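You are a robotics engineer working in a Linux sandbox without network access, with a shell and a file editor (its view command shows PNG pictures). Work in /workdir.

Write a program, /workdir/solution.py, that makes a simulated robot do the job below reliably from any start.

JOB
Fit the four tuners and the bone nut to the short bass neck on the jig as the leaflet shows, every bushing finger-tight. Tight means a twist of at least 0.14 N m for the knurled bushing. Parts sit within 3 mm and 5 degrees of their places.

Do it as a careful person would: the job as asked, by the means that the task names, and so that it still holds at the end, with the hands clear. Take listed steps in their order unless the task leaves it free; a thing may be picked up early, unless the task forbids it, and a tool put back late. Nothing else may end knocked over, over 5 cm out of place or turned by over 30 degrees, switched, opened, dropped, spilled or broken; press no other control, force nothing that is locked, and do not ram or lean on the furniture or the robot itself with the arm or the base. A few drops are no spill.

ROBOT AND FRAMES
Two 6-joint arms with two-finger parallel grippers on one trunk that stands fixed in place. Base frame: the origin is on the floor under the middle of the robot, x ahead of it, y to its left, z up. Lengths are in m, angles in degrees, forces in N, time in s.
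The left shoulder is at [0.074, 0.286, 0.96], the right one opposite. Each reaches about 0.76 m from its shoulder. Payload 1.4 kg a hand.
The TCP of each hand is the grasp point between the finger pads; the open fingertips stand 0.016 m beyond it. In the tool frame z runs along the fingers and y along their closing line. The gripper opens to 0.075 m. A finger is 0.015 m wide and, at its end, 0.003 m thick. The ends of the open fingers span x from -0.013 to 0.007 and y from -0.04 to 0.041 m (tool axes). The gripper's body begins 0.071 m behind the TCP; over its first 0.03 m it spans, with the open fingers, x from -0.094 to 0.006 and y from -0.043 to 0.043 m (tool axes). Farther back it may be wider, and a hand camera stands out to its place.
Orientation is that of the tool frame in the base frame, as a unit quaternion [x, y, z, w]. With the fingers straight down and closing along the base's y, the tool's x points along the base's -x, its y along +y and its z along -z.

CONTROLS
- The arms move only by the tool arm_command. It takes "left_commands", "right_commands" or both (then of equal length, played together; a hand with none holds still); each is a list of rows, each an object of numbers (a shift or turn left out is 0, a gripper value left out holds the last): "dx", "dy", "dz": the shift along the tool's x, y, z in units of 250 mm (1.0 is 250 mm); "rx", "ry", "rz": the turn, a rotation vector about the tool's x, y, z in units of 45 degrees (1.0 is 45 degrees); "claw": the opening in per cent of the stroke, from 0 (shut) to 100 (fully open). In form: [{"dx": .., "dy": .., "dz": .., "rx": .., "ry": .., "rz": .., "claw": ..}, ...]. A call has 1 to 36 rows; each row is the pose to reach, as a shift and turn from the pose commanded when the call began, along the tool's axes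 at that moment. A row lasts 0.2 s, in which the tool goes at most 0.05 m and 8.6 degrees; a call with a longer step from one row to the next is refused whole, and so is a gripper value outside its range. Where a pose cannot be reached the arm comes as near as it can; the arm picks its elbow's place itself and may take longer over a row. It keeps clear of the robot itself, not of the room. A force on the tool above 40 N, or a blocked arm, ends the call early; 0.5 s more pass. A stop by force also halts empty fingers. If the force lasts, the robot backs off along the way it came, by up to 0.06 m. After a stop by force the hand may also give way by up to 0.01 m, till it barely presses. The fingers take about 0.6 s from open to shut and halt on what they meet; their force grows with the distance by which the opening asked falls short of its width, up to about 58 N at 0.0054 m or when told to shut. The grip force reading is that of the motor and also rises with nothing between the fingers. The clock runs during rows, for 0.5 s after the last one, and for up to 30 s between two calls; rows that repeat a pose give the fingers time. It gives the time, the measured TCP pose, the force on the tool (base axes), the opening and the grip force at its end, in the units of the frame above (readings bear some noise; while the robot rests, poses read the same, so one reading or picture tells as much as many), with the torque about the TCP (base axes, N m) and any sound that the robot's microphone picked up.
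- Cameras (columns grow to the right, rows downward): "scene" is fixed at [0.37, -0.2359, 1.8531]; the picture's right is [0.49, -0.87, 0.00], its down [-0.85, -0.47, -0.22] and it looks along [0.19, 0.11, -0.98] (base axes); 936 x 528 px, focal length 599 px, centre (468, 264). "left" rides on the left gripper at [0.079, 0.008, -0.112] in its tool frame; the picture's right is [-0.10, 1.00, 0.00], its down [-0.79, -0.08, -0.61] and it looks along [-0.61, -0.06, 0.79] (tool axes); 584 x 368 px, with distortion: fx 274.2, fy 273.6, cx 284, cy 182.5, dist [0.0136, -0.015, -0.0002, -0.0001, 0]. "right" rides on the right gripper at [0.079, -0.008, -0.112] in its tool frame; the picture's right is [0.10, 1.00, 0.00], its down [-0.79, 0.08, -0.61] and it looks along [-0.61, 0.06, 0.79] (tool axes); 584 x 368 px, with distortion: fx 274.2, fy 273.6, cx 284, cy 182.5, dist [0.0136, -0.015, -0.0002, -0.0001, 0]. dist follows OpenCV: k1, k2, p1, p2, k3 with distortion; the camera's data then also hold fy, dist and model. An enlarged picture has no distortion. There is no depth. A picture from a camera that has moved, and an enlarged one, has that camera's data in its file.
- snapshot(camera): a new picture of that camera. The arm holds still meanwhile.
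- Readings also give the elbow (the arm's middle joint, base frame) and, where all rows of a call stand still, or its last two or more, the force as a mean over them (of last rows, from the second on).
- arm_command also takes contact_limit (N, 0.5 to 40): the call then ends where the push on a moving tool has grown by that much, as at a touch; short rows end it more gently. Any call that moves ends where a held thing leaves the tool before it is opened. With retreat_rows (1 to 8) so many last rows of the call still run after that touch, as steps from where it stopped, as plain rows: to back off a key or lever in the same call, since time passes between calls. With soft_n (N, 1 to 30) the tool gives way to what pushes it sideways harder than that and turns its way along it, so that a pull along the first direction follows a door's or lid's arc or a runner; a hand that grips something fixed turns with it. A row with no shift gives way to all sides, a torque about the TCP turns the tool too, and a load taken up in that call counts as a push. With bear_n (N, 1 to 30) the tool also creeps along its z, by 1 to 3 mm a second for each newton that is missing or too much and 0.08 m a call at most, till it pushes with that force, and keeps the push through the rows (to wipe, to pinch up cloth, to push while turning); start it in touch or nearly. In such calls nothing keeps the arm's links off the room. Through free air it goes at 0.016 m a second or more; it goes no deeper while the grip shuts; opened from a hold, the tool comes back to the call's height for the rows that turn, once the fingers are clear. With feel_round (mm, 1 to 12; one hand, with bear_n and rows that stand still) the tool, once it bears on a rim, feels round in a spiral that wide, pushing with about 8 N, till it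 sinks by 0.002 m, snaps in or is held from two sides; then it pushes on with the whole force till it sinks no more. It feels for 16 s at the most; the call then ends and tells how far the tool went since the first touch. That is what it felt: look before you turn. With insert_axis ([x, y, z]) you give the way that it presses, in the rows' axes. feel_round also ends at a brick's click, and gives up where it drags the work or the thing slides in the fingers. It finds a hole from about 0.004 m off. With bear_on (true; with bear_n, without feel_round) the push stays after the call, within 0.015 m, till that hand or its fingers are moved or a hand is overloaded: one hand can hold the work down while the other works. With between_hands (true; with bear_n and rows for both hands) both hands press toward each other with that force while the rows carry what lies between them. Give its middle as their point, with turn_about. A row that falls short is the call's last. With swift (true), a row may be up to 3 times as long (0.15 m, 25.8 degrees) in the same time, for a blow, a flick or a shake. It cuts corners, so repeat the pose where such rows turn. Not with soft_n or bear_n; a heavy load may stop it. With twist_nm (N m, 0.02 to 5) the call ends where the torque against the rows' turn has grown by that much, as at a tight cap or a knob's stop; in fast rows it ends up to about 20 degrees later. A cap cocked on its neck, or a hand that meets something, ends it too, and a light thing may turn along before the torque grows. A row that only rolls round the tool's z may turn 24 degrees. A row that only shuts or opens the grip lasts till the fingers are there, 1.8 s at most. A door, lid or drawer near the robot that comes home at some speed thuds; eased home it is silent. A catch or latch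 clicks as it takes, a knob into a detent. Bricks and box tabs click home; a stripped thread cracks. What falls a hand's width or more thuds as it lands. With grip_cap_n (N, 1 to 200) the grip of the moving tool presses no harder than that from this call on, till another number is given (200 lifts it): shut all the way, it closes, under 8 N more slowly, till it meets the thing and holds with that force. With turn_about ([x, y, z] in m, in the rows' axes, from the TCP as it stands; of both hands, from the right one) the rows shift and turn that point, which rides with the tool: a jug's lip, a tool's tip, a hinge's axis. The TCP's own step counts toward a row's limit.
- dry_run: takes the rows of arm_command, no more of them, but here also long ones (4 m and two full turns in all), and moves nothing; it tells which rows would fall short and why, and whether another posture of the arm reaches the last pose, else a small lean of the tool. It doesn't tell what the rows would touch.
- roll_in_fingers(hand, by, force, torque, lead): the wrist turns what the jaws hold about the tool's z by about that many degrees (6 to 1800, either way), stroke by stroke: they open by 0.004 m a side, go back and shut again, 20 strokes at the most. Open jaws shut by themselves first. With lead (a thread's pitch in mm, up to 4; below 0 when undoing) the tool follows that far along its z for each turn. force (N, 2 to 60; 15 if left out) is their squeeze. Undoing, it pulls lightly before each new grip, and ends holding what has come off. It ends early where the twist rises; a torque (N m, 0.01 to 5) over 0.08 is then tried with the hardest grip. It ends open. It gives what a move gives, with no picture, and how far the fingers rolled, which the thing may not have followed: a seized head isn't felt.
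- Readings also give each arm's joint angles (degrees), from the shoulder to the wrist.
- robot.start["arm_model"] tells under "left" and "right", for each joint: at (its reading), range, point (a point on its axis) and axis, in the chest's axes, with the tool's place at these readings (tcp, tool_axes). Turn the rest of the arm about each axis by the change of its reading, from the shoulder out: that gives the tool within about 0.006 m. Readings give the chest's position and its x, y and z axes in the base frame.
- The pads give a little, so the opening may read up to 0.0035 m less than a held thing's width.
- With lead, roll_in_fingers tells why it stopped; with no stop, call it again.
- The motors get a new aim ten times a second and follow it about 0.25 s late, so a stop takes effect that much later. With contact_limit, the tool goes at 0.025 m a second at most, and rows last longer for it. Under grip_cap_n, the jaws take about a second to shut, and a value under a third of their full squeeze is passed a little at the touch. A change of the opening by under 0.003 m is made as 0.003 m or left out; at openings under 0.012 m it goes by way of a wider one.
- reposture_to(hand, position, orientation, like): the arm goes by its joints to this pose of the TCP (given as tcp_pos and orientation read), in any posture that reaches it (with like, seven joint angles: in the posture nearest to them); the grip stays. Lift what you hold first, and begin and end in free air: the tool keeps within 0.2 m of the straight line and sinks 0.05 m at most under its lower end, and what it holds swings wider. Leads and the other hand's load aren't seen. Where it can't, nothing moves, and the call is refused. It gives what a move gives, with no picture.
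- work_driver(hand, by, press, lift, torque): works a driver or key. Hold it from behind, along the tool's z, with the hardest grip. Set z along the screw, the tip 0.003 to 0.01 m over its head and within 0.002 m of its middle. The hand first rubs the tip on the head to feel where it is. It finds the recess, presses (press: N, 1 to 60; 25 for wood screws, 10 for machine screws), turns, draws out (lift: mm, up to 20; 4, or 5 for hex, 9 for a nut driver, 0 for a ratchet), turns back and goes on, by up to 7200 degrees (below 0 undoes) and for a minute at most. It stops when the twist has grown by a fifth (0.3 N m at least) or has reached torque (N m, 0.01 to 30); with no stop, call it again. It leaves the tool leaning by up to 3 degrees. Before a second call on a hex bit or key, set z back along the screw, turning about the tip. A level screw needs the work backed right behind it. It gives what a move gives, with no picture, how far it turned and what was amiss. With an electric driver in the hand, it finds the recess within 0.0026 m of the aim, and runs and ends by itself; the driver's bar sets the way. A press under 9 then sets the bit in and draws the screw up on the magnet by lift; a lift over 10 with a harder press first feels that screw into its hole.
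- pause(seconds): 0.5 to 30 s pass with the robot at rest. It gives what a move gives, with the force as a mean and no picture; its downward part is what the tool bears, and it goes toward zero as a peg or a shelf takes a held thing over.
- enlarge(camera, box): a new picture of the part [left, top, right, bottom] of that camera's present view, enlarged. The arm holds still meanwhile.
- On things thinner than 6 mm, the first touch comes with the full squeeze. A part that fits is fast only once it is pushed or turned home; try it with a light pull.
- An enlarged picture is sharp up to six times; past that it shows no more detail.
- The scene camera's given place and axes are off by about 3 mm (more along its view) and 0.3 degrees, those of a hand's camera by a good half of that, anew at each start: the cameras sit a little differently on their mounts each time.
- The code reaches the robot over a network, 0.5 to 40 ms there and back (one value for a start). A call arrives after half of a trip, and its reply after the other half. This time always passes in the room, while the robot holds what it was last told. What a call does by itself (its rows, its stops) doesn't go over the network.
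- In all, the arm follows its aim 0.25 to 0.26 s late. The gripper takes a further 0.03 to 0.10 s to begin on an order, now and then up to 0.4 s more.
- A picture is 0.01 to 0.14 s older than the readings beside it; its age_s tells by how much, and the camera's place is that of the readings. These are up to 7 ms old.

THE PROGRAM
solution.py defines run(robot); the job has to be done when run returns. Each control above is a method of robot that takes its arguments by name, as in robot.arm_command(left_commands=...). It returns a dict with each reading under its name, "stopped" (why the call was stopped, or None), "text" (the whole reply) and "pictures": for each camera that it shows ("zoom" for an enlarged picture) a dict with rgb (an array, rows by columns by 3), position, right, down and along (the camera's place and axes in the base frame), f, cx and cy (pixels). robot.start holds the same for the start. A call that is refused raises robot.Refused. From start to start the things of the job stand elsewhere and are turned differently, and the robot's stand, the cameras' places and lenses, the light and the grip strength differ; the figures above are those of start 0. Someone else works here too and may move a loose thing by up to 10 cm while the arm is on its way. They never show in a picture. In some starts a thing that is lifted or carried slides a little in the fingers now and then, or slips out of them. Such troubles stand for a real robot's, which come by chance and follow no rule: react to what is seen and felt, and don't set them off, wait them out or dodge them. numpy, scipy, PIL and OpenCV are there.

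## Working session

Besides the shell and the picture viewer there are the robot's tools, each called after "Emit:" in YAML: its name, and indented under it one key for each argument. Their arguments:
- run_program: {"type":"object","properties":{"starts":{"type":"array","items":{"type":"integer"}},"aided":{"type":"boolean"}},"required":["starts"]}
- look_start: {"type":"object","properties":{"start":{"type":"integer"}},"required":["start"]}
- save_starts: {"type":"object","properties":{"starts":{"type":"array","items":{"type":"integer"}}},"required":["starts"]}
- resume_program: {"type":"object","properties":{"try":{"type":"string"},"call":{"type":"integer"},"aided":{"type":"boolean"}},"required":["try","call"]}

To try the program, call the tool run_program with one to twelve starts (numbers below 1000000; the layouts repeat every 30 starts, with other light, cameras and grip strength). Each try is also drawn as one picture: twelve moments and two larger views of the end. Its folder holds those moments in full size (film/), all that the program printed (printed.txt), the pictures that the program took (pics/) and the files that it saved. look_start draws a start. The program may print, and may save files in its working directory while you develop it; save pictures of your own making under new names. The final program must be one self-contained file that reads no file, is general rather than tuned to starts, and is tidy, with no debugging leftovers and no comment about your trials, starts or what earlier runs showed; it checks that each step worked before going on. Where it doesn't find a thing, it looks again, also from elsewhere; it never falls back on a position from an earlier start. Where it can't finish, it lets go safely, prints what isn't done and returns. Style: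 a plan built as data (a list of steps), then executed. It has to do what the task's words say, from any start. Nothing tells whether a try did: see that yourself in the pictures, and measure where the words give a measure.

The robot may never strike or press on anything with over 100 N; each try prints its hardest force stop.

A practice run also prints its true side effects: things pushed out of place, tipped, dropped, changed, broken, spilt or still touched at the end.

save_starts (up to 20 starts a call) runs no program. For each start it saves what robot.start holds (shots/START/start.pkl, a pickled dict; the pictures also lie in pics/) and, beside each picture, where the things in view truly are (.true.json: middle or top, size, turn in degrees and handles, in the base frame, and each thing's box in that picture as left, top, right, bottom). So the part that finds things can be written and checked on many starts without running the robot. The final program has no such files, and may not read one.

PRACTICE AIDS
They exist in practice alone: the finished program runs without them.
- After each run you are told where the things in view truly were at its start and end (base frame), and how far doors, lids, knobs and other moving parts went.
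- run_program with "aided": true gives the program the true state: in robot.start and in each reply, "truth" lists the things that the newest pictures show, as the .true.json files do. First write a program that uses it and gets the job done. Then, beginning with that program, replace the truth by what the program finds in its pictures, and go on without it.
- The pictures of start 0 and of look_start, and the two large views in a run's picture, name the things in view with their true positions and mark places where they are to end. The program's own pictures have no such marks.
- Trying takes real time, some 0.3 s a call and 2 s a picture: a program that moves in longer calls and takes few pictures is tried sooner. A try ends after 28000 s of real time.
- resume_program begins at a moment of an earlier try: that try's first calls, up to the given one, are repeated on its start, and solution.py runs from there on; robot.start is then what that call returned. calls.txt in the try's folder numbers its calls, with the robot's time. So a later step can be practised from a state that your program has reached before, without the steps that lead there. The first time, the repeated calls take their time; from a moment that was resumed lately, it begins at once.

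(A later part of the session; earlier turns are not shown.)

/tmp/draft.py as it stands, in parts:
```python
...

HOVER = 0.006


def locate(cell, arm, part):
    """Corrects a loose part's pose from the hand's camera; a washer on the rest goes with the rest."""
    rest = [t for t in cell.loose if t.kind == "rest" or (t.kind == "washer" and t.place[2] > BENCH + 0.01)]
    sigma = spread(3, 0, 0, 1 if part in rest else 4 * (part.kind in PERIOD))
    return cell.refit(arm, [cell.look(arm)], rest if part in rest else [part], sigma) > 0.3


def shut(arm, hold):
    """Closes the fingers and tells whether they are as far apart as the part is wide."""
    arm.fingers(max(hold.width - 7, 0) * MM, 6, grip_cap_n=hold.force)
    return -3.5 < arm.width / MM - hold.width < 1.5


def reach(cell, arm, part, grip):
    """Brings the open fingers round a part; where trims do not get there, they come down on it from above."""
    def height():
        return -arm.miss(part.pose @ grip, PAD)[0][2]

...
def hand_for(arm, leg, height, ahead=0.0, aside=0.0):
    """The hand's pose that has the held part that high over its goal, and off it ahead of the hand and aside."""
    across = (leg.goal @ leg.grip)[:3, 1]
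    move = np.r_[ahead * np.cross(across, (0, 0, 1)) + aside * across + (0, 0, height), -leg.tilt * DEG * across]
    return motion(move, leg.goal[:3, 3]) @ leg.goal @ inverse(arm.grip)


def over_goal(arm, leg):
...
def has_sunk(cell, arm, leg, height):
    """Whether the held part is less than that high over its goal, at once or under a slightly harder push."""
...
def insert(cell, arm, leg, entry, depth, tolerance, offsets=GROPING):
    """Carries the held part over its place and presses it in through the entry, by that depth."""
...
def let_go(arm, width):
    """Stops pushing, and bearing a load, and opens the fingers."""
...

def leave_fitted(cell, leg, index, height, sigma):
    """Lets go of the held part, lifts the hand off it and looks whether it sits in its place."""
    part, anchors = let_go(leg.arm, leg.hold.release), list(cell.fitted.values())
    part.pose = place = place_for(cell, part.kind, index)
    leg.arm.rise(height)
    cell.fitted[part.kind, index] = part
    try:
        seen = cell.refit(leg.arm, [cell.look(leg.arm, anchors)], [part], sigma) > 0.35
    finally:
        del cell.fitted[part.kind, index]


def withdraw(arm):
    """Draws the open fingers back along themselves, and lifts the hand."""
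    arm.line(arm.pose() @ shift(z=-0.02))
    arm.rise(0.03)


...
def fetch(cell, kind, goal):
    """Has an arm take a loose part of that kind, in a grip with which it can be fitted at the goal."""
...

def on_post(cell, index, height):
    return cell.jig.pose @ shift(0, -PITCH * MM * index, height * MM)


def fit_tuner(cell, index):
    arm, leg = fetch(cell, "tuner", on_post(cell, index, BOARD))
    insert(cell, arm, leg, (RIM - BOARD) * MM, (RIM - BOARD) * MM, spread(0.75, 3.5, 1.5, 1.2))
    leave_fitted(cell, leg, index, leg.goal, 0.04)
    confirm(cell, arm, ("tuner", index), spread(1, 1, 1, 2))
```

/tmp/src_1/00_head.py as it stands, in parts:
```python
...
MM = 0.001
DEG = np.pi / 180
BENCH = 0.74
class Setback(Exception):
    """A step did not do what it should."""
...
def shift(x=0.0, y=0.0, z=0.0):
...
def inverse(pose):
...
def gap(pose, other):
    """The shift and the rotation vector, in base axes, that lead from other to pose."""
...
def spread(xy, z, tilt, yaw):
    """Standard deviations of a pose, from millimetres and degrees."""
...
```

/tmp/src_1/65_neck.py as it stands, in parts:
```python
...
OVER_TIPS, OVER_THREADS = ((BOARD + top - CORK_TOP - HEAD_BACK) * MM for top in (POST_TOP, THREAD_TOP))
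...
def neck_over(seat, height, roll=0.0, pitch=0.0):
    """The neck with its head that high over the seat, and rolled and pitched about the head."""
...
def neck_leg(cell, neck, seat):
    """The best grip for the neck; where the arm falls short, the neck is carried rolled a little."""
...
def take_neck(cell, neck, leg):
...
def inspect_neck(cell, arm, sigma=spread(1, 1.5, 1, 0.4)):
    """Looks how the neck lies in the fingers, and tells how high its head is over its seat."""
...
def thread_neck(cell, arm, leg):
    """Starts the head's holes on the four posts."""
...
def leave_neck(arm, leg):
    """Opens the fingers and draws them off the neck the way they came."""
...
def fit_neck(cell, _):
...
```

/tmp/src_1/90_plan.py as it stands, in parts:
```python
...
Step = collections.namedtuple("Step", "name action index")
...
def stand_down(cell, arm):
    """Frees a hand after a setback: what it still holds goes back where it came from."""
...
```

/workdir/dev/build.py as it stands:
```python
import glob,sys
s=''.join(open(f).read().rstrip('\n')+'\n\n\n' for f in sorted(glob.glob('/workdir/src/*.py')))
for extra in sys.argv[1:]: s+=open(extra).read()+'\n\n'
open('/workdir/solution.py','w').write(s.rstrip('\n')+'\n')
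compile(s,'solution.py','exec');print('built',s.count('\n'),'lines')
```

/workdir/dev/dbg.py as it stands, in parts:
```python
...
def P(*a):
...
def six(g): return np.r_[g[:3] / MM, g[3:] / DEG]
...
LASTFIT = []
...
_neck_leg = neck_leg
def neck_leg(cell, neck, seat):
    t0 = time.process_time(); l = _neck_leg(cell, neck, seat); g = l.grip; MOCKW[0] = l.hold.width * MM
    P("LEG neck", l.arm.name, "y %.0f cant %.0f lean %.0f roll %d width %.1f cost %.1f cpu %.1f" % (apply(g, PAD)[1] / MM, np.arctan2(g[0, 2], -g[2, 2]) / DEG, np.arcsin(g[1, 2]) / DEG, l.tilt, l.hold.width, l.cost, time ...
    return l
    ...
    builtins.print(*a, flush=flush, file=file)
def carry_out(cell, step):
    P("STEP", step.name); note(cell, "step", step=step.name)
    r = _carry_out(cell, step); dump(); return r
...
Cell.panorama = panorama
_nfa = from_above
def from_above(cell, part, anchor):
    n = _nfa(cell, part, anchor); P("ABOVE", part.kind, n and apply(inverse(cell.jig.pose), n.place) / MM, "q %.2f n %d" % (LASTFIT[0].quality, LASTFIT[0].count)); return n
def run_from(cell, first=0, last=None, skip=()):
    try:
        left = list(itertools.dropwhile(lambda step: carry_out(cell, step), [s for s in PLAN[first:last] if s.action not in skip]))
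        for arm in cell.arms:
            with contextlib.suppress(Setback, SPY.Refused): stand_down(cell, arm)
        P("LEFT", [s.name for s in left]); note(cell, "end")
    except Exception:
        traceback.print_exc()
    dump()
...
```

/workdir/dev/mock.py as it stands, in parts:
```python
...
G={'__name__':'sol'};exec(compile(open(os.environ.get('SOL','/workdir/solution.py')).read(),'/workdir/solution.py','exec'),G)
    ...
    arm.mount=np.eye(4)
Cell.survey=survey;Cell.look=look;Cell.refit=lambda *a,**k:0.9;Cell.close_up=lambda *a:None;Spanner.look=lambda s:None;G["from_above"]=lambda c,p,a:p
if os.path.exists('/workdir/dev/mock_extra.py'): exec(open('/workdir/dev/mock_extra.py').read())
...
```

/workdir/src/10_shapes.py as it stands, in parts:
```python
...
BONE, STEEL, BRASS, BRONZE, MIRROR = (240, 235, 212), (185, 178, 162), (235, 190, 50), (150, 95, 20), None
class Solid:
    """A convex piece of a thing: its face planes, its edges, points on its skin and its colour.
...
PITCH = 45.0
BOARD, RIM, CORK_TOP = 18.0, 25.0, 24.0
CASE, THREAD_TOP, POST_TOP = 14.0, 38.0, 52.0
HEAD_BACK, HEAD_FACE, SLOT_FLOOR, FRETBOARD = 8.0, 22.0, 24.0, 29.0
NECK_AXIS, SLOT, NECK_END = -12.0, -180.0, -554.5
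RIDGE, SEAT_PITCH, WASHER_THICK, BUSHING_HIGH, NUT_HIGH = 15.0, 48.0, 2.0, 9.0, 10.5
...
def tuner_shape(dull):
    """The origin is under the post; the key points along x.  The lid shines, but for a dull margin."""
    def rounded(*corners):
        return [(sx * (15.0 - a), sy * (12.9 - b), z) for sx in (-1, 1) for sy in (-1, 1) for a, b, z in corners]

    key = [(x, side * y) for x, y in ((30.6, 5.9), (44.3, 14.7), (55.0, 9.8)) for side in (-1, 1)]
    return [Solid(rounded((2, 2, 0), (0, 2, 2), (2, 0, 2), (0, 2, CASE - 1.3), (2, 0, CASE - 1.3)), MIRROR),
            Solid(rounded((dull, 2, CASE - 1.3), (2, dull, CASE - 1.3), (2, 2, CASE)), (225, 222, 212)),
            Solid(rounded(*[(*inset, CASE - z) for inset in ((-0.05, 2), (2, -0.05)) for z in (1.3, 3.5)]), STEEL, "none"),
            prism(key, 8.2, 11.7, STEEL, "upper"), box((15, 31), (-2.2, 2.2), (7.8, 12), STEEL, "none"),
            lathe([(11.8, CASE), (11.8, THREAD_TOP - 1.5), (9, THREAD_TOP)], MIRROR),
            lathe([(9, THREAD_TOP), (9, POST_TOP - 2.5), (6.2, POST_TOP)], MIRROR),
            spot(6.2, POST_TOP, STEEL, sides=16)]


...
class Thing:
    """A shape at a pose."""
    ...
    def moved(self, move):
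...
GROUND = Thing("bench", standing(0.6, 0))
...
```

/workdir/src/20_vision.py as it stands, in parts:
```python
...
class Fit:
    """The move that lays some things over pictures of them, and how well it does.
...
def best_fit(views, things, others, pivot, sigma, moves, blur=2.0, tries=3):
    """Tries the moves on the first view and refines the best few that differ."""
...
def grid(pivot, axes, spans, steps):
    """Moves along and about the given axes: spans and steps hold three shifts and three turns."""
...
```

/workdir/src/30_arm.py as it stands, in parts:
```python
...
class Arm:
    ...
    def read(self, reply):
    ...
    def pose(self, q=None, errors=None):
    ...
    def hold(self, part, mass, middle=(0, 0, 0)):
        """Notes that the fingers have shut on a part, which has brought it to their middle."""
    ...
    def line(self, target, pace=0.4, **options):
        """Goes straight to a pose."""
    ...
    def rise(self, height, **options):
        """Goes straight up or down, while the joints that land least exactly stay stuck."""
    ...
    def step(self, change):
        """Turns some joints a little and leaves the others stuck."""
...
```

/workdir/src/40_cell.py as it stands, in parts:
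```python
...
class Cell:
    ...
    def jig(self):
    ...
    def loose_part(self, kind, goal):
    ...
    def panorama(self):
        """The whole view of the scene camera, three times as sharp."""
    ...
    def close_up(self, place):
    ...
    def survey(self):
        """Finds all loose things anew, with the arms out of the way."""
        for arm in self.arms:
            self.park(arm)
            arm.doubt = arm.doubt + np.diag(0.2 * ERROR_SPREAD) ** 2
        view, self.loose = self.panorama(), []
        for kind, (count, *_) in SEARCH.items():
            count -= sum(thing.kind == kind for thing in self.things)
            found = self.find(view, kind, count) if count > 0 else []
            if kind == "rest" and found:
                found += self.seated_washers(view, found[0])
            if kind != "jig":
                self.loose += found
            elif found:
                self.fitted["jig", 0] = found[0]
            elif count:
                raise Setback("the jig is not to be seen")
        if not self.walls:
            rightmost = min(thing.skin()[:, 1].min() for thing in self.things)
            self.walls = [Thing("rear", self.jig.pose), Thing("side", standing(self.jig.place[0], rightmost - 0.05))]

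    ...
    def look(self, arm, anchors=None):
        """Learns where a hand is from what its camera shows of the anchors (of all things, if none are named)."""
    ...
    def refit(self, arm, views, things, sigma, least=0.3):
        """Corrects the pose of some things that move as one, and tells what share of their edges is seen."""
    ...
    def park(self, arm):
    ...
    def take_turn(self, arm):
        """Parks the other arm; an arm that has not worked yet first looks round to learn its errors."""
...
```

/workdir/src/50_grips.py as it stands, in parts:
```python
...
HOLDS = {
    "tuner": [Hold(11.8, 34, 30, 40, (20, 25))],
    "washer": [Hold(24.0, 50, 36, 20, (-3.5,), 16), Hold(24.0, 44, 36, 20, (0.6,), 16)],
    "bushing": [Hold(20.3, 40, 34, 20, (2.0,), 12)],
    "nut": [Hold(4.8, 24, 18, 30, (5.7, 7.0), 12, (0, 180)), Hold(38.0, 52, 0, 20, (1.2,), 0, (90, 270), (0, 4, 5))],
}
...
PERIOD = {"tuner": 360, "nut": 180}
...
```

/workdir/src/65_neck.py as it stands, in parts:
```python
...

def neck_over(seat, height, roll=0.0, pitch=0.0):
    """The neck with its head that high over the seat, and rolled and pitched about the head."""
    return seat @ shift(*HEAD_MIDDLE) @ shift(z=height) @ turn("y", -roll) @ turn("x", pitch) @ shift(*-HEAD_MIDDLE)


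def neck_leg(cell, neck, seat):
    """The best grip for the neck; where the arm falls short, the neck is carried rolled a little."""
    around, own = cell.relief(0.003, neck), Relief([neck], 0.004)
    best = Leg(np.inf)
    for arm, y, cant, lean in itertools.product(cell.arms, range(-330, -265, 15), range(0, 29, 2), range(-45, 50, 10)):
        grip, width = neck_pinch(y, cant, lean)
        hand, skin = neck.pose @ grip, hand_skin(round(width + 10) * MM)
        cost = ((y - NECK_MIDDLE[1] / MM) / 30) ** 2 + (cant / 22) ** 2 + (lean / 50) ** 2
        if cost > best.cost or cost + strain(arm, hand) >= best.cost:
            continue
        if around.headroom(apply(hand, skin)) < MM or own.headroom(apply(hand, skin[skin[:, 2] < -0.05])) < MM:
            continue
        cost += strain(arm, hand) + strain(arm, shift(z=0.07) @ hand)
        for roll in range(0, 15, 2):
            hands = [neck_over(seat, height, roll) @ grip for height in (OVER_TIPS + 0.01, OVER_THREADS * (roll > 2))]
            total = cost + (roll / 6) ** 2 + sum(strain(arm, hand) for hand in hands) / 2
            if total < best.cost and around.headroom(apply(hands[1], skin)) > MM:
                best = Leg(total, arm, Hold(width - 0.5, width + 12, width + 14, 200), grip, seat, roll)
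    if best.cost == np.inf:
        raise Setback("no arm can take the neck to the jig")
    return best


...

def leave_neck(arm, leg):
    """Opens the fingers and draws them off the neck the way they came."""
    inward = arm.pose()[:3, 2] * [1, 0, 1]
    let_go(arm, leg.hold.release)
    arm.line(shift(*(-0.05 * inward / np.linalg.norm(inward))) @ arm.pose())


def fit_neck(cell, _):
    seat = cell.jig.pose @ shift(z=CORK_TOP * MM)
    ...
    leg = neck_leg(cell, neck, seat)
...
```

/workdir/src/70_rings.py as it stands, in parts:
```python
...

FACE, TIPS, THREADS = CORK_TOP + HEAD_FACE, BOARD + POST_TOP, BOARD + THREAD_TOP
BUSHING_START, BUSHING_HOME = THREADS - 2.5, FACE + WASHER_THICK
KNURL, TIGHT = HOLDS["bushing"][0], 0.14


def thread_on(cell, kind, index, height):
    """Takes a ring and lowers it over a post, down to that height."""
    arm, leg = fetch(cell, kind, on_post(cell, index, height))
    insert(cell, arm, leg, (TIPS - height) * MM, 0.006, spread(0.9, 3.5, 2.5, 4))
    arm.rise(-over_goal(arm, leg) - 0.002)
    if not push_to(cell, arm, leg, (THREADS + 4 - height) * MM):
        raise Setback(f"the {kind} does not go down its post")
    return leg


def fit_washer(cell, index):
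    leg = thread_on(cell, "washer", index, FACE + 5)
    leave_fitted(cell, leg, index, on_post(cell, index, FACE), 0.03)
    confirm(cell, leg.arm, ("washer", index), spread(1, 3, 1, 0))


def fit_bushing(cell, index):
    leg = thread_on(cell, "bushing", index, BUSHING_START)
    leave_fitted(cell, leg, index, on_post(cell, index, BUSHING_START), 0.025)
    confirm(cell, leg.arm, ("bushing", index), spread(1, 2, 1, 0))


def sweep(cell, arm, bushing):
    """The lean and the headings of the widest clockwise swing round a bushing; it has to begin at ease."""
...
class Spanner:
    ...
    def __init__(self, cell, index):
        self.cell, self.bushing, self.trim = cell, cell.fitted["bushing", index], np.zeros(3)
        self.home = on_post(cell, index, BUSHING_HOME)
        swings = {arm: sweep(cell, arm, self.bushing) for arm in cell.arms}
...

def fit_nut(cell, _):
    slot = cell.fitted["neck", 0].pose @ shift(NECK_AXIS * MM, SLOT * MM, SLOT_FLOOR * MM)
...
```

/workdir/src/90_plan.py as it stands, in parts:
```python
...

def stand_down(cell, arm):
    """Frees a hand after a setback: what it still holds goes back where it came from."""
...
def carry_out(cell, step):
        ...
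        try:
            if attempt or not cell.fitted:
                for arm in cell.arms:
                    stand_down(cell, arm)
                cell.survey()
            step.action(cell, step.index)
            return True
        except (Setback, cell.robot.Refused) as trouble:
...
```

```bash
cd /workdir; python - <<'E'
def sub(f,a,b,n=1):
    s=open(f).read(); assert s.count(a)==n,(f,a,s.count(a)); open(f,'w').write(s.replace(a,b))
M='src/60_moves.py'
s=open('/tmp/draft.py').read()
a=s.index('def leave_fitted('); b=s.index('def withdraw(')
s=s[:a]+'''def accept(cell, part, index):
    """Counts a part as fitted if it is in its seat."""
    place = seat(cell, part.kind, index)
    off = gap(part.pose, place)
    if (np.abs(off[:3]) < np.multiply(SEATS[part.kind][1], MM)).all() and np.linalg.norm(off[3:]) < 4 * DEG:
        cell.loose.remove(part)
        part.pose, cell.fitted[part.kind, index] = place, part
    return part not in cell.loose


def check_seat(cell, kind, index):
    """Looks from above whether a part sits in its seat; one that is only close to it stays loose."""
    for arm in cell.arms:
        cell.park(arm)
    part, anchor = Thing(kind, seat(cell, kind, index)), cell.fitted.get(("neck", 0), cell.jig)
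    view, others = cell.close_up(part.place), [t for t in cell.fitted.values() if t is not anchor] + [GROUND]
    fit = Fit([view], [anchor], others + [part], part.place, spread(2, 0, 0, 0.5), (10, 6, 3, 2))
    view.pose = inverse(fit.move) @ view.pose
    moves = grid(part.place, part.pose[:3, :3], (0.012, 0.004, 0, 0, 0, 0), (0.5 * MM,) * 6)
    fit = best_fit([view], [part], others + [anchor], part.place, spread(6, 0, 0, 2), moves, 2.5)
    cell.loose = [thing for thing in cell.loose if not cell.is_at(thing, kind, part.place)]
    if fit.quality < 0.5:
        return False
    cell.loose.append(part.moved(fit.move))
    return accept(cell, cell.loose[-1], index)


def leave_fitted(cell, leg, index, height):
    """Lets go of the held part and lifts the hand; its camera, or else the scene's, has to show the part seated."""
    part = let_go(leg.arm, leg.hold.release)
    part.pose = seat(cell, part.kind, index)
    cell.loose.append(part)
    leg.arm.rise(height)
    if part.kind != "nut":
        with contextlib.suppress(Setback):
            views = [cell.look(leg.arm, list(cell.fitted.values()))]
            sigma = spread(1, SEATS[part.kind][1][2] / 3, 1, 2 * (part.kind in PERIOD))
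            if cell.refit(leg.arm, views, [part], sigma) > 0.35 and accept(cell, part, index):
                return
    if not check_seat(cell, part.kind, index):
        raise Setback(f"the {part.kind} does not sit in its place")


'''+s[b:]
a=s.index('def on_post(')
s=s[:a]+'''def fit_tuner(cell, index):
    arm, leg = fetch(cell, "tuner", seat(cell, "tuner", index))
    insert(cell, arm, leg, (RIM - BOARD) * MM, (RIM - BOARD) * MM, spread(0.75, 3.5, 1.5, 1.2))
    leave_fitted(cell, leg, index, 0.04)
'''
s=s.replace('''HOVER = 0.006
''','''HOVER = 0.006
FACE, TIPS, THREADS = CORK_TOP + HEAD_FACE, BOARD + POST_TOP, BOARD + THREAD_TOP

# For each kind: where the first one goes on the jig, and how far off it may be seen there (mm).
SEATS = {
    "tuner": ((0, 0, BOARD), (3, 3, 3)),
    "neck": ((0, 0, CORK_TOP), (3, 3, 3)),
    "washer": ((0, 0, FACE), (3, 3, 6)),
    "bushing": ((0, 0, THREADS - 2.5), (3, 3, 6)),
    "nut": ((NECK_AXIS, SLOT, CORK_TOP + SLOT_FLOOR), (1.9, 1.3, 3)),
}

# Where a part is tried, one after the other (mm ahead and aside); the camera tells distance least well.
GROPING = ((-0.2, 0), (-2.2, 0), (1.8, 0), (-4.2, 0), (-1, 0.9), (-1, -0.9), (-6, 0), (3.5, 0))
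NUT_GROPING = ((1.2, 0), (1.2, 0.7), (1.2, -0.7), (1.2, 0.3), (1.2, -0.3), (1.2, 1.3), (1.2, -1.3))


def seat(cell, kind, index):
    return cell.jig.pose @ shift(*np.multiply(SEATS[kind][0], MM)) @ shift(y=-PITCH * MM * index)
''')
s=s.replace('''    cell.loose = [thing for thing in cell.loose if not cell.is_at(thing, kind, part.place)]
''','''    cell.loose = [t for t in cell.loose if t.kind != kind or np.linalg.norm(t.place - part.place) > 0.02]
''')
open(M,'w').write(s)
R='src/70_rings.py'
s=open(R).read()
a=s.index('FACE, TIPS'); b=s.index('def sweep(')
s=s[:a]+'''KNURL, TIGHT = HOLDS["bushing"][0], 0.14


def thread_on(cell, kind, index, lift):
    """Takes a ring, lowers it over a post to that far above its seat and lets it go."""
    goal = shift(z=lift) @ seat(cell, kind, index)
    arm, leg = fetch(cell, kind, goal)
    tips, threads = (BENCH + height * MM - goal[2, 3] for height in (TIPS, THREADS))
    insert(cell, arm, leg, tips, 0.006, spread(0.9, 3.5, 2.5, 4))
    arm.rise(-over_goal(arm, leg) - 0.002)
    if not has_sunk(cell, arm, leg, threads + 0.004):
        raise Setback(f"the {kind} does not go down its post")
    leave_fitted(cell, leg, index, 0.03)


def fit_washer(cell, index):
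    thread_on(cell, "washer", index, 0.005)


def fit_bushing(cell, index):
    thread_on(cell, "bushing", index, 0)


'''+s[b:]
s=s.replace('self.home = on_post(cell, index, BUSHING_HOME)','self.home = seat(cell, "washer", index) @ shift(z=WASHER_THICK * MM)')
a=s.index('def fit_nut(')
s=s[:a]+'''def fit_nut(cell, index):
    depth, tolerance = (FRETBOARD - SLOT_FLOOR) * MM, np.array([1.0 * MM, 0.4 * MM, 3.5 * MM, 2 * DEG, 2 * DEG, DEG])
    arm, leg = fetch(cell, "nut", seat(cell, "nut", index))
    insert(cell, arm, leg, depth, depth, tolerance, NUT_GROPING)
    leave_fitted(cell, leg, index, 0.02)
'''
open(R,'w').write(s)
N='src/65_neck.py'
s=open(N).read()
a=s.index('def fit_neck(')
head,tail=s[:a],s[a:]
head=head.replace('neck_over(seat,','neck_over(goal,').replace('return seat @','return goal @').replace('neck, seat)','neck, goal)').replace('grip, seat, roll','grip, goal, roll').replace('over the seat','over its goal')
tail='''def fit_neck(cell, index):
    goal = seat(cell, "neck", index)
    neck = cell.loose_part("neck", goal)
    leg = neck_leg(cell, neck, goal)
    if not cell.take_turn(leg.arm):
        leg = neck_leg(cell, neck, goal)
        cell.take_turn(leg.arm)
    arm, lying = leg.arm, neck.pose
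    take_neck(cell, neck, leg)
    for height in (0.025, CORK_TOP * MM + OVER_TIPS + 0.02):
        arm.line(shift(z=height) @ lying @ inverse(arm.grip))
        inspect_neck(cell, arm, spread(2, 3, 3, 1))
    arm.line(neck_over(goal, OVER_TIPS + 0.022, leg.tilt, 1.0) @ inverse(arm.grip))
    thread_neck(cell, arm, leg)
    if leg.tilt <= 2:
        arm.rise(-inspect_neck(cell, arm), pace=0.2)
        inspect_neck(cell, arm)
    leave_neck(cell, arm, leg)
    if not check_seat(cell, "neck", index):
        raise Setback("the neck does not sit in its place")
'''
head=head.replace('''def leave_neck(arm, leg):''','''def leave_neck(cell, arm, leg):''').replace('''    let_go(arm, leg.hold.release)
''','''    neck = let_go(arm, leg.hold.release)
    neck.pose = leg.goal
    cell.loose.append(neck)
''')
open(N,'w').write(head+tail)
Pn='src/90_plan.py'
s=open(Pn).read()
a=s.index('Step = '); b=s.index('def stand_down')
s=s[:a]+'''Step = collections.namedtuple("Step", "name action index fits")
POSTS = range(4)
PLAN = ([Step(f"tuner {i + 1} in its pocket", fit_tuner, i, "tuner") for i in POSTS]
        + [Step("the neck over the posts", fit_neck, 0, "neck")]
        + [Step(f"washer {i + 1} on its post", fit_washer, i, "washer") for i in POSTS]
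        + [step for i in POSTS for step in (Step(f"bushing {i + 1} on its post", fit_bushing, i, "bushing"),
                                            Step(f"bushing {i + 1} tight", tighten, i, None))]
        + [Step("the nut in its slot", fit_nut, 0, "nut")])
TRIES = 6


'''+s[b:]
s=s.replace('''            if attempt or not cell.fitted:
                for arm in cell.arms:
                    stand_down(cell, arm)
                cell.survey()
            step.action(cell, step.index)
''','''            if attempt or not cell.fitted:
                take_stock(cell, step)
            if (step.fits, step.index) not in cell.fitted:
                step.action(cell, step.index)
''').replace('''def carry_out(cell, step):
    """Does a step; after each setback the hands are freed and everything is looked for anew."""''','''def take_stock(cell, step):
    """Frees the hands and looks for everything anew, first in the seat that the step is to fill."""
    for arm in cell.arms:
        stand_down(cell, arm)
    cell.loose = []
    if cell.fitted and step.fits:
        check_seat(cell, step.fits, step.index)
    cell.survey()


def carry_out(cell, step):
    """Does a step, and tries again after a setback."""''')
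open(Pn,'w').write(s)
C='src/40_cell.py'
sub(C,'''        """Finds all loose things anew, with the arms out of the way."""''','''        """Finds the things that are not yet known, with the arms out of the way."""''')
sub(C,"        view, self.loose = self.panorama(), []\n","        view = self.panorama()\n")
D='dev/dbg.py'
s=open(D).read()
a=s.index('_nfa = from_above'); b=s.index('def run_from')
s=s[:a]+'''_cs, _acc = check_seat, accept
def check_seat(cell, kind, index):
    r = _cs(cell, kind, index); P("ABOVE", kind, r, "q %.2f n %d" % (LASTFIT[0].quality, LASTFIT[0].count)); return r
def accept(cell, part, index):
    g = six(gap(part.pose, seat(cell, part.kind, index))); r = _acc(cell, part, index); P(" accept", part.kind, g, r); return r
'''+s[b:]
s=s.replace('def neck_leg(cell, neck, seat):','def neck_leg(cell, neck, goal):').replace('_neck_leg(cell, neck, seat)','_neck_leg(cell, neck, goal)')
open(D,'w').write(s)
sub('dev/mock.py','G["from_above"]=lambda c,p,a:p','''G["_cs"]=lambda c,k,i:G["accept"](c,[t for t in c.loose if t.kind==k][-1],i);G["LASTFIT"][:]=[type("F",(),dict(quality=1,count=1))]''')
E
grep -n "seat" src/65_neck.py; python dev/build.py dev/dbg.py; timeout 500 python dev/mock.py 7 > /tmp/m7.txt 2>&1; tail -12 /tmp/m7.txt | cut -c1-150; grep -c PRINT /tmp/m7.txt; awk 'length>120{print FILENAME": "FNR}' src/*.py
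```

```text
71:    """Looks how the neck lies in the fingers, and tells how high its head is over its seat."""
103:    goal = seat(cell, "neck", index)
120:    if not check_seat(cell, "neck", index):
built 2046 lines
[338 1218s]  settle [-0.9 -1.4  0.2 -0.  -0.  -0.2]
[340 1221s]  settle [-1.  -1.2 -4.7  0.1  0.1 -0.2] -> [-0.  -0.1  0.   0.4 -0.2 -0. ] 1 steps 
[341 1223s]  fingers 0.0 -> 4.8  0 N
[344 1229s]  settle [  7.8   1.2 -18.9  -0.2  -1.4   0.4] -> [ 0.5 -0.2  0.2 -0.7  0.3  0.1] 1 steps 
[344 1229s]  settle [ 0.5 -0.2  0.2 -0.7  0.3  0.1]
[345 1231s]  press [ -3.9   0.9 -14.8   0.4   1.6   0. ] of 10.8 F [-0.6, 0.1, -0.2] part [593.7 187.8  44. ]
[347 1233s]  fingers 18.0 -> 18.0  0 N
[348 1235s]  accept nut [0. 0. 0. 0. 0. 0.] True
[348 1235s] ABOVE nut True q 1.00 n 1
[350 1237s]  fingers 30.0 -> 30.0  0 N
[353 1245s] LEFT []
mock 7 sim 1246 s, cpu 53 s
0
src/10_shapes.py: 124
```

```bash
cd /workdir; python - <<'E'
def sub(f,a,b,n=1):
    s=open(f).read(); assert s.count(a)==n,(f,a,s.count(a)); open(f,'w').write(s.replace(a,b))
S='src/10_shapes.py'
sub(S,'''            Solid(rounded(*[(*inset, CASE - z) for inset in ((-0.05, 2), (2, -0.05)) for z in (1.3, 3.5)]), STEEL, "none"),
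''','''            Solid(rounded(*[(a, b, CASE - z) for a, b in ((-0.05, 2), (2, -0.05)) for z in (1.3, 3.5)]), STEEL, "none"),
''')
E
awk 'length>120{print FILENAME": "FNR}' src/*.py; python dev/build.py dev/dbg.py
```

```text
built 2046 lines
```

Emit:
run_program:
  starts: [2,3,9,15,16,5]

```text
start 2: the program ran to its end; ended at 367 s after 307 calls; force stops 0; side effects: none; picture: runs/035_start2/film.png
truly, at the start (base frame, m): short bass neck middle [0.534, 0.123, 0.755], turned -89.0 degrees; bone nut middle [0.6, -0.05, 0.745], turned -180.0 degrees; bass tuner middle [0.473, 0.485, 0.766], turned -54.0 degrees; washer middle [0.414, 0.114, 0.756], turned -90.0 degrees; bass tuner middle [0.405, 0.31, 0.766], turned -96.0 degrees; washer middle [0.414, 0.066, 0.756], turned -90.0 degrees; bass tuner middle [0.397, 0.424, 0.766], turned 1.0 degrees; washer middle [0.414, 0.018, 0.756], turned -90.0 degrees; bass tuner middle [0.4, 0.224, 0.766], turned 32.0 degrees; washer middle [0.415, -0.03, 0.756], turned -90.0 degrees; knurled bushing middle [0.576, -0.315, 0.744], turned -23.0 degrees; knurled bushing middle [0.496, -0.332, 0.744], turned 77.0 degrees; knurled bushing middle [0.559, -0.259, 0.744], turned -2.0 degrees; knurled bushing middle [0.414, -0.182, 0.744], turned 65.0 degrees; valve middle [0.518, -0.495, 0.793], turned -90.0 degrees; washer rest middle [0.414, 0.014, 0.747], turned -90.0 degrees
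truly, at the end (base frame, m): short bass neck middle [0.643, 0.101, 0.779], turned -90.0 degrees; bone nut middle [0.6, -0.05, 0.745], turned -180.0 degrees; bass tuner middle [0.68, 0.365, 0.784], turned -90.0 degrees; washer middle [0.436, 0.114, 0.747], turned -85.0 degrees; bass tuner middle [0.68, 0.275, 0.784], turned -89.0 degrees; washer middle [0.414, 0.066, 0.756], turned -90.0 degrees; bass tuner middle [0.68, 0.23, 0.784], turned -90.0 degrees; washer middle [0.415, 0.018, 0.756], turned -90.0 degrees; bass tuner middle [0.68, 0.32, 0.784], turned -90.0 degrees; washer middle [0.415, -0.03, 0.756], turned -90.0 degrees; knurled bushing middle [0.576, -0.315, 0.744], turned -23.0 degrees; knurled bushing middle [0.496, -0.332, 0.744], turned 77.0 degrees; knurled bushing middle [0.559, -0.259, 0.744], turned -2.0 degrees; knurled bushing middle [0.414, -0.182, 0.744], turned 65.0 degrees
tuner 2 in its pocket: the left arm was stopped: stopped in row 10 (left hand): the held thing left the tool; the commanded pose is now the measured one
washer 1 on its post: the left arm was stopped: stopped in row 4 (left hand): the held thing left the tool; the commanded pose is now the measured one
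washer 1 on its post: no arm can take the washer where it has to go
washer 1 on its post: no arm can take the washer where it has to go
washer 1 on its post: no arm can take the washer where it has to go
washer 1 on its post: no arm can take the washer where it has to go
washer 1 on its post: no arm can take the washer where it has to go

start 3: the program ran to its end; ended at 1821 s after 722 calls; force stops 0; side effects: none; picture: runs/035_start3/film.png
truly, at the start (base frame, m): short bass neck middle [0.486, 0.145, 0.755], turned -89.0 degrees; bone nut middle [0.534, -0.233, 0.745], turned -115.0 degrees; bass tuner middle [0.45, 0.533, 0.766], turned -88.0 degrees; washer middle [0.396, 0.119, 0.756], turned -91.0 degrees; bass tuner middle [0.379, 0.414, 0.766], turned -98.0 degrees; washer middle [0.395, 0.071, 0.756], turned -91.0 degrees; bass tuner middle [0.357, 0.351, 0.766], turned -81.0 degrees; washer middle [0.395, 0.023, 0.756], turned -91.0 degrees; bass tuner middle [0.38, 0.229, 0.766], turned -90.0 degrees; washer middle [0.394, -0.025, 0.756], turned -91.0 degrees; knurled bushing middle [0.327, -0.041, 0.744], turned 102.0 degrees; knurled bushing middle [0.354, -0.174, 0.744], turned -150.0 degrees; knurled bushing middle [0.416, -0.195, 0.744], turned -103.0 degrees; knurled bushing middle [0.541, -0.297, 0.744], turned -40.0 degrees; valve middle [0.468, -0.445, 0.793], turned -90.0 degrees; valve holder middle [0.468, -0.445, 0.751], turned -90.0 degrees
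truly, at the end (base frame, m): short bass neck middle [0.593, 0.152, 0.779], turned -90.0 degrees; bone nut middle [0.596, 0.235, 0.793], turned -90.0 degrees; bass tuner middle [0.63, 0.414, 0.784], turned -91.0 degrees; washer middle [0.61, 0.415, 0.787], turned 100.0 degrees; bass tuner middle [0.63, 0.369, 0.784], turned -92.0 degrees; washer middle [0.61, 0.37, 0.787], turned 16.0 degrees; bass tuner middle [0.63, 0.279, 0.784], turned -92.0 degrees; washer middle [0.61, 0.325, 0.787], turned 10.0 degrees; bass tuner middle [0.63, 0.324, 0.784], turned -91.0 degrees; washer middle [0.61, 0.28, 0.787], turned 157.0 degrees; knurled bushing middle [0.61, 0.415, 0.792], turned 81.0 degrees; knurled bushing middle [0.61, 0.325, 0.792], turned -178.0 degrees; knurled bushing middle [0.61, 0.37, 0.792], turned -137.0 degrees; knurled bushing middle [0.61, 0.28, 0.792], turned -58.0 degrees; valve middle [0.468, -0.445, 0.793], turned -90.0 degrees; thumb nut middle [0.508, -0.603, 0.895], turned -90.0 degrees

start 9: the program ran to its end; ended at 2447 s after 1122 calls; force stops 1, the hardest at 40 N; side effects: none; picture: runs/035_start9/film.png
truly, at the start (base frame, m): short bass neck middle [0.588, 0.002, 0.755], turned -90.0 degrees; bone nut middle [0.524, -0.106, 0.745], turned -13.0 degrees; bass tuner middle [0.48, 0.217, 0.766], turned 96.0 degrees; washer middle [0.483, -0.01, 0.756], turned -90.0 degrees; bass tuner middle [0.488, 0.343, 0.766], turned 116.0 degrees; washer middle [0.483, -0.058, 0.756], turned -90.0 degrees; bass tuner middle [0.489, 0.16, 0.766], turned -76.0 degrees; washer middle [0.483, -0.106, 0.756], turned -90.0 degrees; bass tuner middle [0.49, 0.054, 0.766], turned -105.0 degrees; washer middle [0.483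, -0.154, 0.756], turned -90.0 degrees; knurled bushing middle [0.538, -0.474, 0.744], turned 174.0 degrees; knurled bushing middle [0.564, -0.333, 0.744], turned 167.0 degrees; knurled bushing middle [0.429, -0.234, 0.744], turned -103.0 degrees; knurled bushing middle [0.517, -0.333, 0.744], turned -31.0 degrees; washer rest middle [0.483, -0.11, 0.747], turned -90.0 degrees; valve middle [0.568, -0.595, 0.793], turned -90.0 degrees
truly, at the end (base frame, m): short bass neck middle [0.694, 0.001, 0.779], turned -90.0 degrees; bone nut middle [0.697, 0.085, 0.793], turned -90.0 degrees; bass tuner middle [0.73, 0.265, 0.784], turned -91.0 degrees; washer middle [0.71, 0.265, 0.787], turned 55.0 degrees; bass tuner middle [0.73, 0.22, 0.784], turned -91.0 degrees; washer middle [0.711, 0.22, 0.787], turned -18.0 degrees; bass tuner middle [0.73, 0.175, 0.784], turned -91.0 degrees; washer middle [0.71, 0.175, 0.787], turned -48.0 degrees; bass tuner middle [0.73, 0.129, 0.784], turned -92.0 degrees; washer middle [0.71, 0.129, 0.787], turned 57.0 degrees; knurled bushing middle [0.71, 0.13, 0.792], turned 148.0 degrees; knurled bushing middle [0.71, 0.22, 0.792], turned 138.0 degrees; knurled bushing middle [0.71, 0.265, 0.792], turned -114.0 degrees; knurled bushing middle [0.71, 0.175, 0.792], turned -65.0 degrees
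bushing 1 tight: the fingers do not get round the bushing
bushing 4 on its post: the bushing is not where it was
bushing 4 tight: the left arm was stopped: stopped in row 5 (left hand): the force on the tool passed its limit at 40 N (the readings are from after the stop); the commanded pose is now the measured one
bushing 4 tight: the left camera does not show what it should

start 15: the program ran to its end; ended at 1656 s after 738 calls; force stops 0; side effects: none; picture: runs/035_start15/film.png
truly, at the start (base frame, m): short bass neck middle [0.586, 0.246, 0.755], turned -93.0 degrees; bone nut middle [0.56, -0.112, 0.745], turned 157.0 degrees; bass tuner middle [0.461, 0.454, 0.766], turned -77.0 degrees; washer middle [0.498, 0.138, 0.756], turned -94.0 degrees; bass tuner middle [0.472, 0.366, 0.766], turned -136.0 degrees; washer middle [0.494, 0.09, 0.756], turned -94.0 degrees; bass tuner middle [0.5, 0.544, 0.766], turned -1.0 degrees; washer middle [0.491, 0.043, 0.756], turned -94.0 degrees; bass tuner middle [0.475, 0.225, 0.766], turned 174.0 degrees; washer middle [0.487, -0.005, 0.756], turned -94.0 degrees; knurled bushing middle [0.467, -0.173, 0.744], turned 61.0 degrees; knurled bushing middle [0.535, -0.264, 0.744], turned -51.0 degrees; knurled bushing middle [0.454, -0.233, 0.744], turned 7.0 degrees; knurled bushing middle [0.549, -0.164, 0.744], turned -110.0 degrees; valve middle [0.568, -0.445, 0.793], turned -90.0 degrees; valve holder middle [0.568, -0.445, 0.751], turned -90.0 degrees
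truly, at the end (base frame, m): short bass neck middle [0.693, 0.151, 0.779], turned -90.0 degrees; bone nut middle [0.56, -0.112, 0.745], turned 157.0 degrees; bass tuner middle [0.73, 0.28, 0.784], turned -90.0 degrees; washer middle [0.71, 0.415, 0.787], turned 115.0 degrees; bass tuner middle [0.73, 0.369, 0.784], turned -92.0 degrees; washer middle [0.71, 0.37, 0.787], turned -154.0 degrees; bass tuner middle [0.73, 0.415, 0.784], turned -91.0 degrees; washer middle [0.71, 0.325, 0.787], turned -130.0 degrees; bass tuner middle [0.73, 0.324, 0.784], turned -92.0 degrees; washer middle [0.71, 0.28, 0.787], turned -66.0 degrees; knurled bushing middle [0.71, 0.37, 0.792], turned 46.0 degrees; knurled bushing middle [0.542, -0.351, 0.744], turned -58.0 degrees; knurled bushing middle [0.71, 0.325, 0.792], turned -5.0 degrees; knurled bushing middle [0.71, 0.415, 0.792], turned -91.0 degrees
bushing 1 tight: the left camera does not show what it should
bushing 2 tight: the left camera does not show what it should
bushing 4 on its post: the bushing is not where it was
bushing 4 on its post: no arm can take the bushing where it has to go
bushing 4 on its post: no arm can take the bushing where it has to go
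bushing 4 on its post: no arm can take the bushing where it has to go
bushing 4 on its post: no arm can take the bushing where it has to go
bushing 4 on its post: no arm can take the bushing where it has to go

start 16: the program ran to its end; ended at 1810 s after 716 calls; force stops 0; side effects: none; picture: runs/035_start16/film.png
truly, at the start (base frame, m): short bass neck middle [0.485, 0.21, 0.755], turned -91.0 degrees; bone nut middle [0.39, -0.137, 0.745], turned -83.0 degrees; bass tuner middle [0.391, 0.48, 0.766], turned -81.0 degrees; washer middle [0.347, 0.214, 0.756], turned -90.0 degrees; bass tuner middle [0.383, 0.428, 0.766], turned -94.0 degrees; washer middle [0.347, 0.166, 0.756], turned -90.0 degrees; bass tuner middle [0.389, 0.576, 0.766], turned 101.0 degrees; washer middle [0.346, 0.118, 0.756], turned -90.0 degrees; bass tuner middle [0.356, 0.346, 0.766], turned 20.0 degrees; washer middle [0.346, 0.07, 0.756], turned -90.0 degrees; knurled bushing middle [0.376, -0.227, 0.744], turned 30.0 degrees; knurled bushing middle [0.399, -0.077, 0.744], turned 130.0 degrees; knurled bushing middle [0.528, -0.19, 0.744], turned -3.0 degrees; knurled bushing middle [0.493, -0.139, 0.744], turned 62.0 degrees; valve middle [0.468, -0.395, 0.793], turned -90.0 degrees; valve holder middle [0.468, -0.395, 0.751], turned -90.0 degrees
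truly, at the end (base frame, m): short bass neck middle [0.593, 0.202, 0.779], turned -90.0 degrees; bone nut middle [0.596, 0.285, 0.793], turned -90.0 degrees; bass tuner middle [0.63, 0.419, 0.784], turned -92.0 degrees; washer middle [0.61, 0.465, 0.787], turned 0.0 degrees; bass tuner middle [0.63, 0.329, 0.784], turned -92.0 degrees; washer middle [0.61, 0.419, 0.787], turned 170.0 degrees; bass tuner middle [0.63, 0.464, 0.784], turned -92.0 degrees; washer middle [0.61, 0.375, 0.787], turned 174.0 degrees; bass tuner middle [0.63, 0.374, 0.784], turned -92.0 degrees; washer middle [0.61, 0.329, 0.787], turned -8.0 degrees; knurled bushing middle [0.61, 0.33, 0.792], turned 6.0 degrees; knurled bushing middle [0.61, 0.465, 0.792], turned 108.0 degrees; knurled bushing middle [0.61, 0.375, 0.792], turned -24.0 degrees; knurled bushing middle [0.61, 0.42, 0.792], turned 54.0 degrees; thumb nut middle [0.508, -0.553, 0.895], turned -90.0 degrees; valve middle [0.468, -0.395, 0.793], turned -90.0 degrees

start 5: the program ran to its end; ended at 2264 s after 875 calls; force stops 0; side effects: none; picture: runs/035_start5/film.png
truly, at the start (base frame, m): short bass neck middle [0.526, 0.149, 0.755], turned -92.0 degrees; bone nut middle [0.425, -0.296, 0.745], turned -32.0 degrees; bass tuner middle [0.504, 0.544, 0.766], turned -15.0 degrees; washer middle [0.442, 0.158, 0.756], turned -94.0 degrees; bass tuner middle [0.413, 0.381, 0.766], turned -129.0 degrees; washer middle [0.439, 0.11, 0.756], turned -94.0 degrees; bass tuner middle [0.407, 0.29, 0.766], turned 167.0 degrees; washer middle [0.436, 0.062, 0.756], turned -94.0 degrees; bass tuner middle [0.372, 0.168, 0.766], turned 177.0 degrees; washer middle [0.433, 0.014, 0.756], turned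 -94.0 degrees; knurled bushing middle [0.392, -0.178, 0.744], turned -109.0 degrees; knurled bushing middle [0.424, -0.11, 0.744], turned -160.0 degrees; knurled bushing middle [0.548, -0.281, 0.744], turned -33.0 degrees; knurled bushing middle [0.66, -0.245, 0.744], turned -131.0 degrees; valve middle [0.518, -0.445, 0.793], turned -90.0 degrees; washer rest middle [0.436, 0.058, 0.747], turned -94.0 degrees
truly, at the end (base frame, m): short bass neck middle [0.644, 0.151, 0.779], turned -90.0 degrees; bone nut middle [0.648, 0.235, 0.793], turned -90.0 degrees; bass tuner middle [0.68, 0.414, 0.784], turned -92.0 degrees; washer middle [0.66, 0.414, 0.787], turned 30.0 degrees; bass tuner middle [0.68, 0.324, 0.784], turned -92.0 degrees; washer middle [0.66, 0.37, 0.787], turned 178.0 degrees; bass tuner middle [0.68, 0.369, 0.784], turned -92.0 degrees; washer middle [0.66, 0.325, 0.787], turned 67.0 degrees; bass tuner middle [0.68, 0.279, 0.784], turned -91.0 degrees; washer middle [0.66, 0.279, 0.787], turned -10.0 degrees; knurled bushing middle [0.66, 0.37, 0.792], turned -124.0 degrees; knurled bushing middle [0.66, 0.415, 0.792], turned -175.0 degrees; knurled bushing middle [0.66, 0.28, 0.792], turned 71.0 degrees; knurled bushing middle [0.66, 0.325, 0.792], turned -89.0 degrees
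bushing 3 on its post: the bushing is not where it was
```

```bash
cd /workdir; ls; wc -l src/*; ls runs | tail -20
```

```text
dev
pics
runs
shots
solution.py
src
start0
   93 src/00_head.py
  223 src/10_shapes.py
  261 src/20_vision.py
  365 src/30_arm.py
  212 src/40_cell.py
  159 src/50_grips.py
  220 src/60_moves.py
  121 src/65_neck.py
  142 src/70_rings.py
   56 src/90_plan.py
 1852 total
032_start13
032_start14
032_start6
032_start7
032_start8
033_start1
034_start1
034_start10
034_start11
034_start12
034_start4
034_start5
034_start7
034_start8
035_start15
035_start16
035_start2
035_start3
035_start5
035_start9
```

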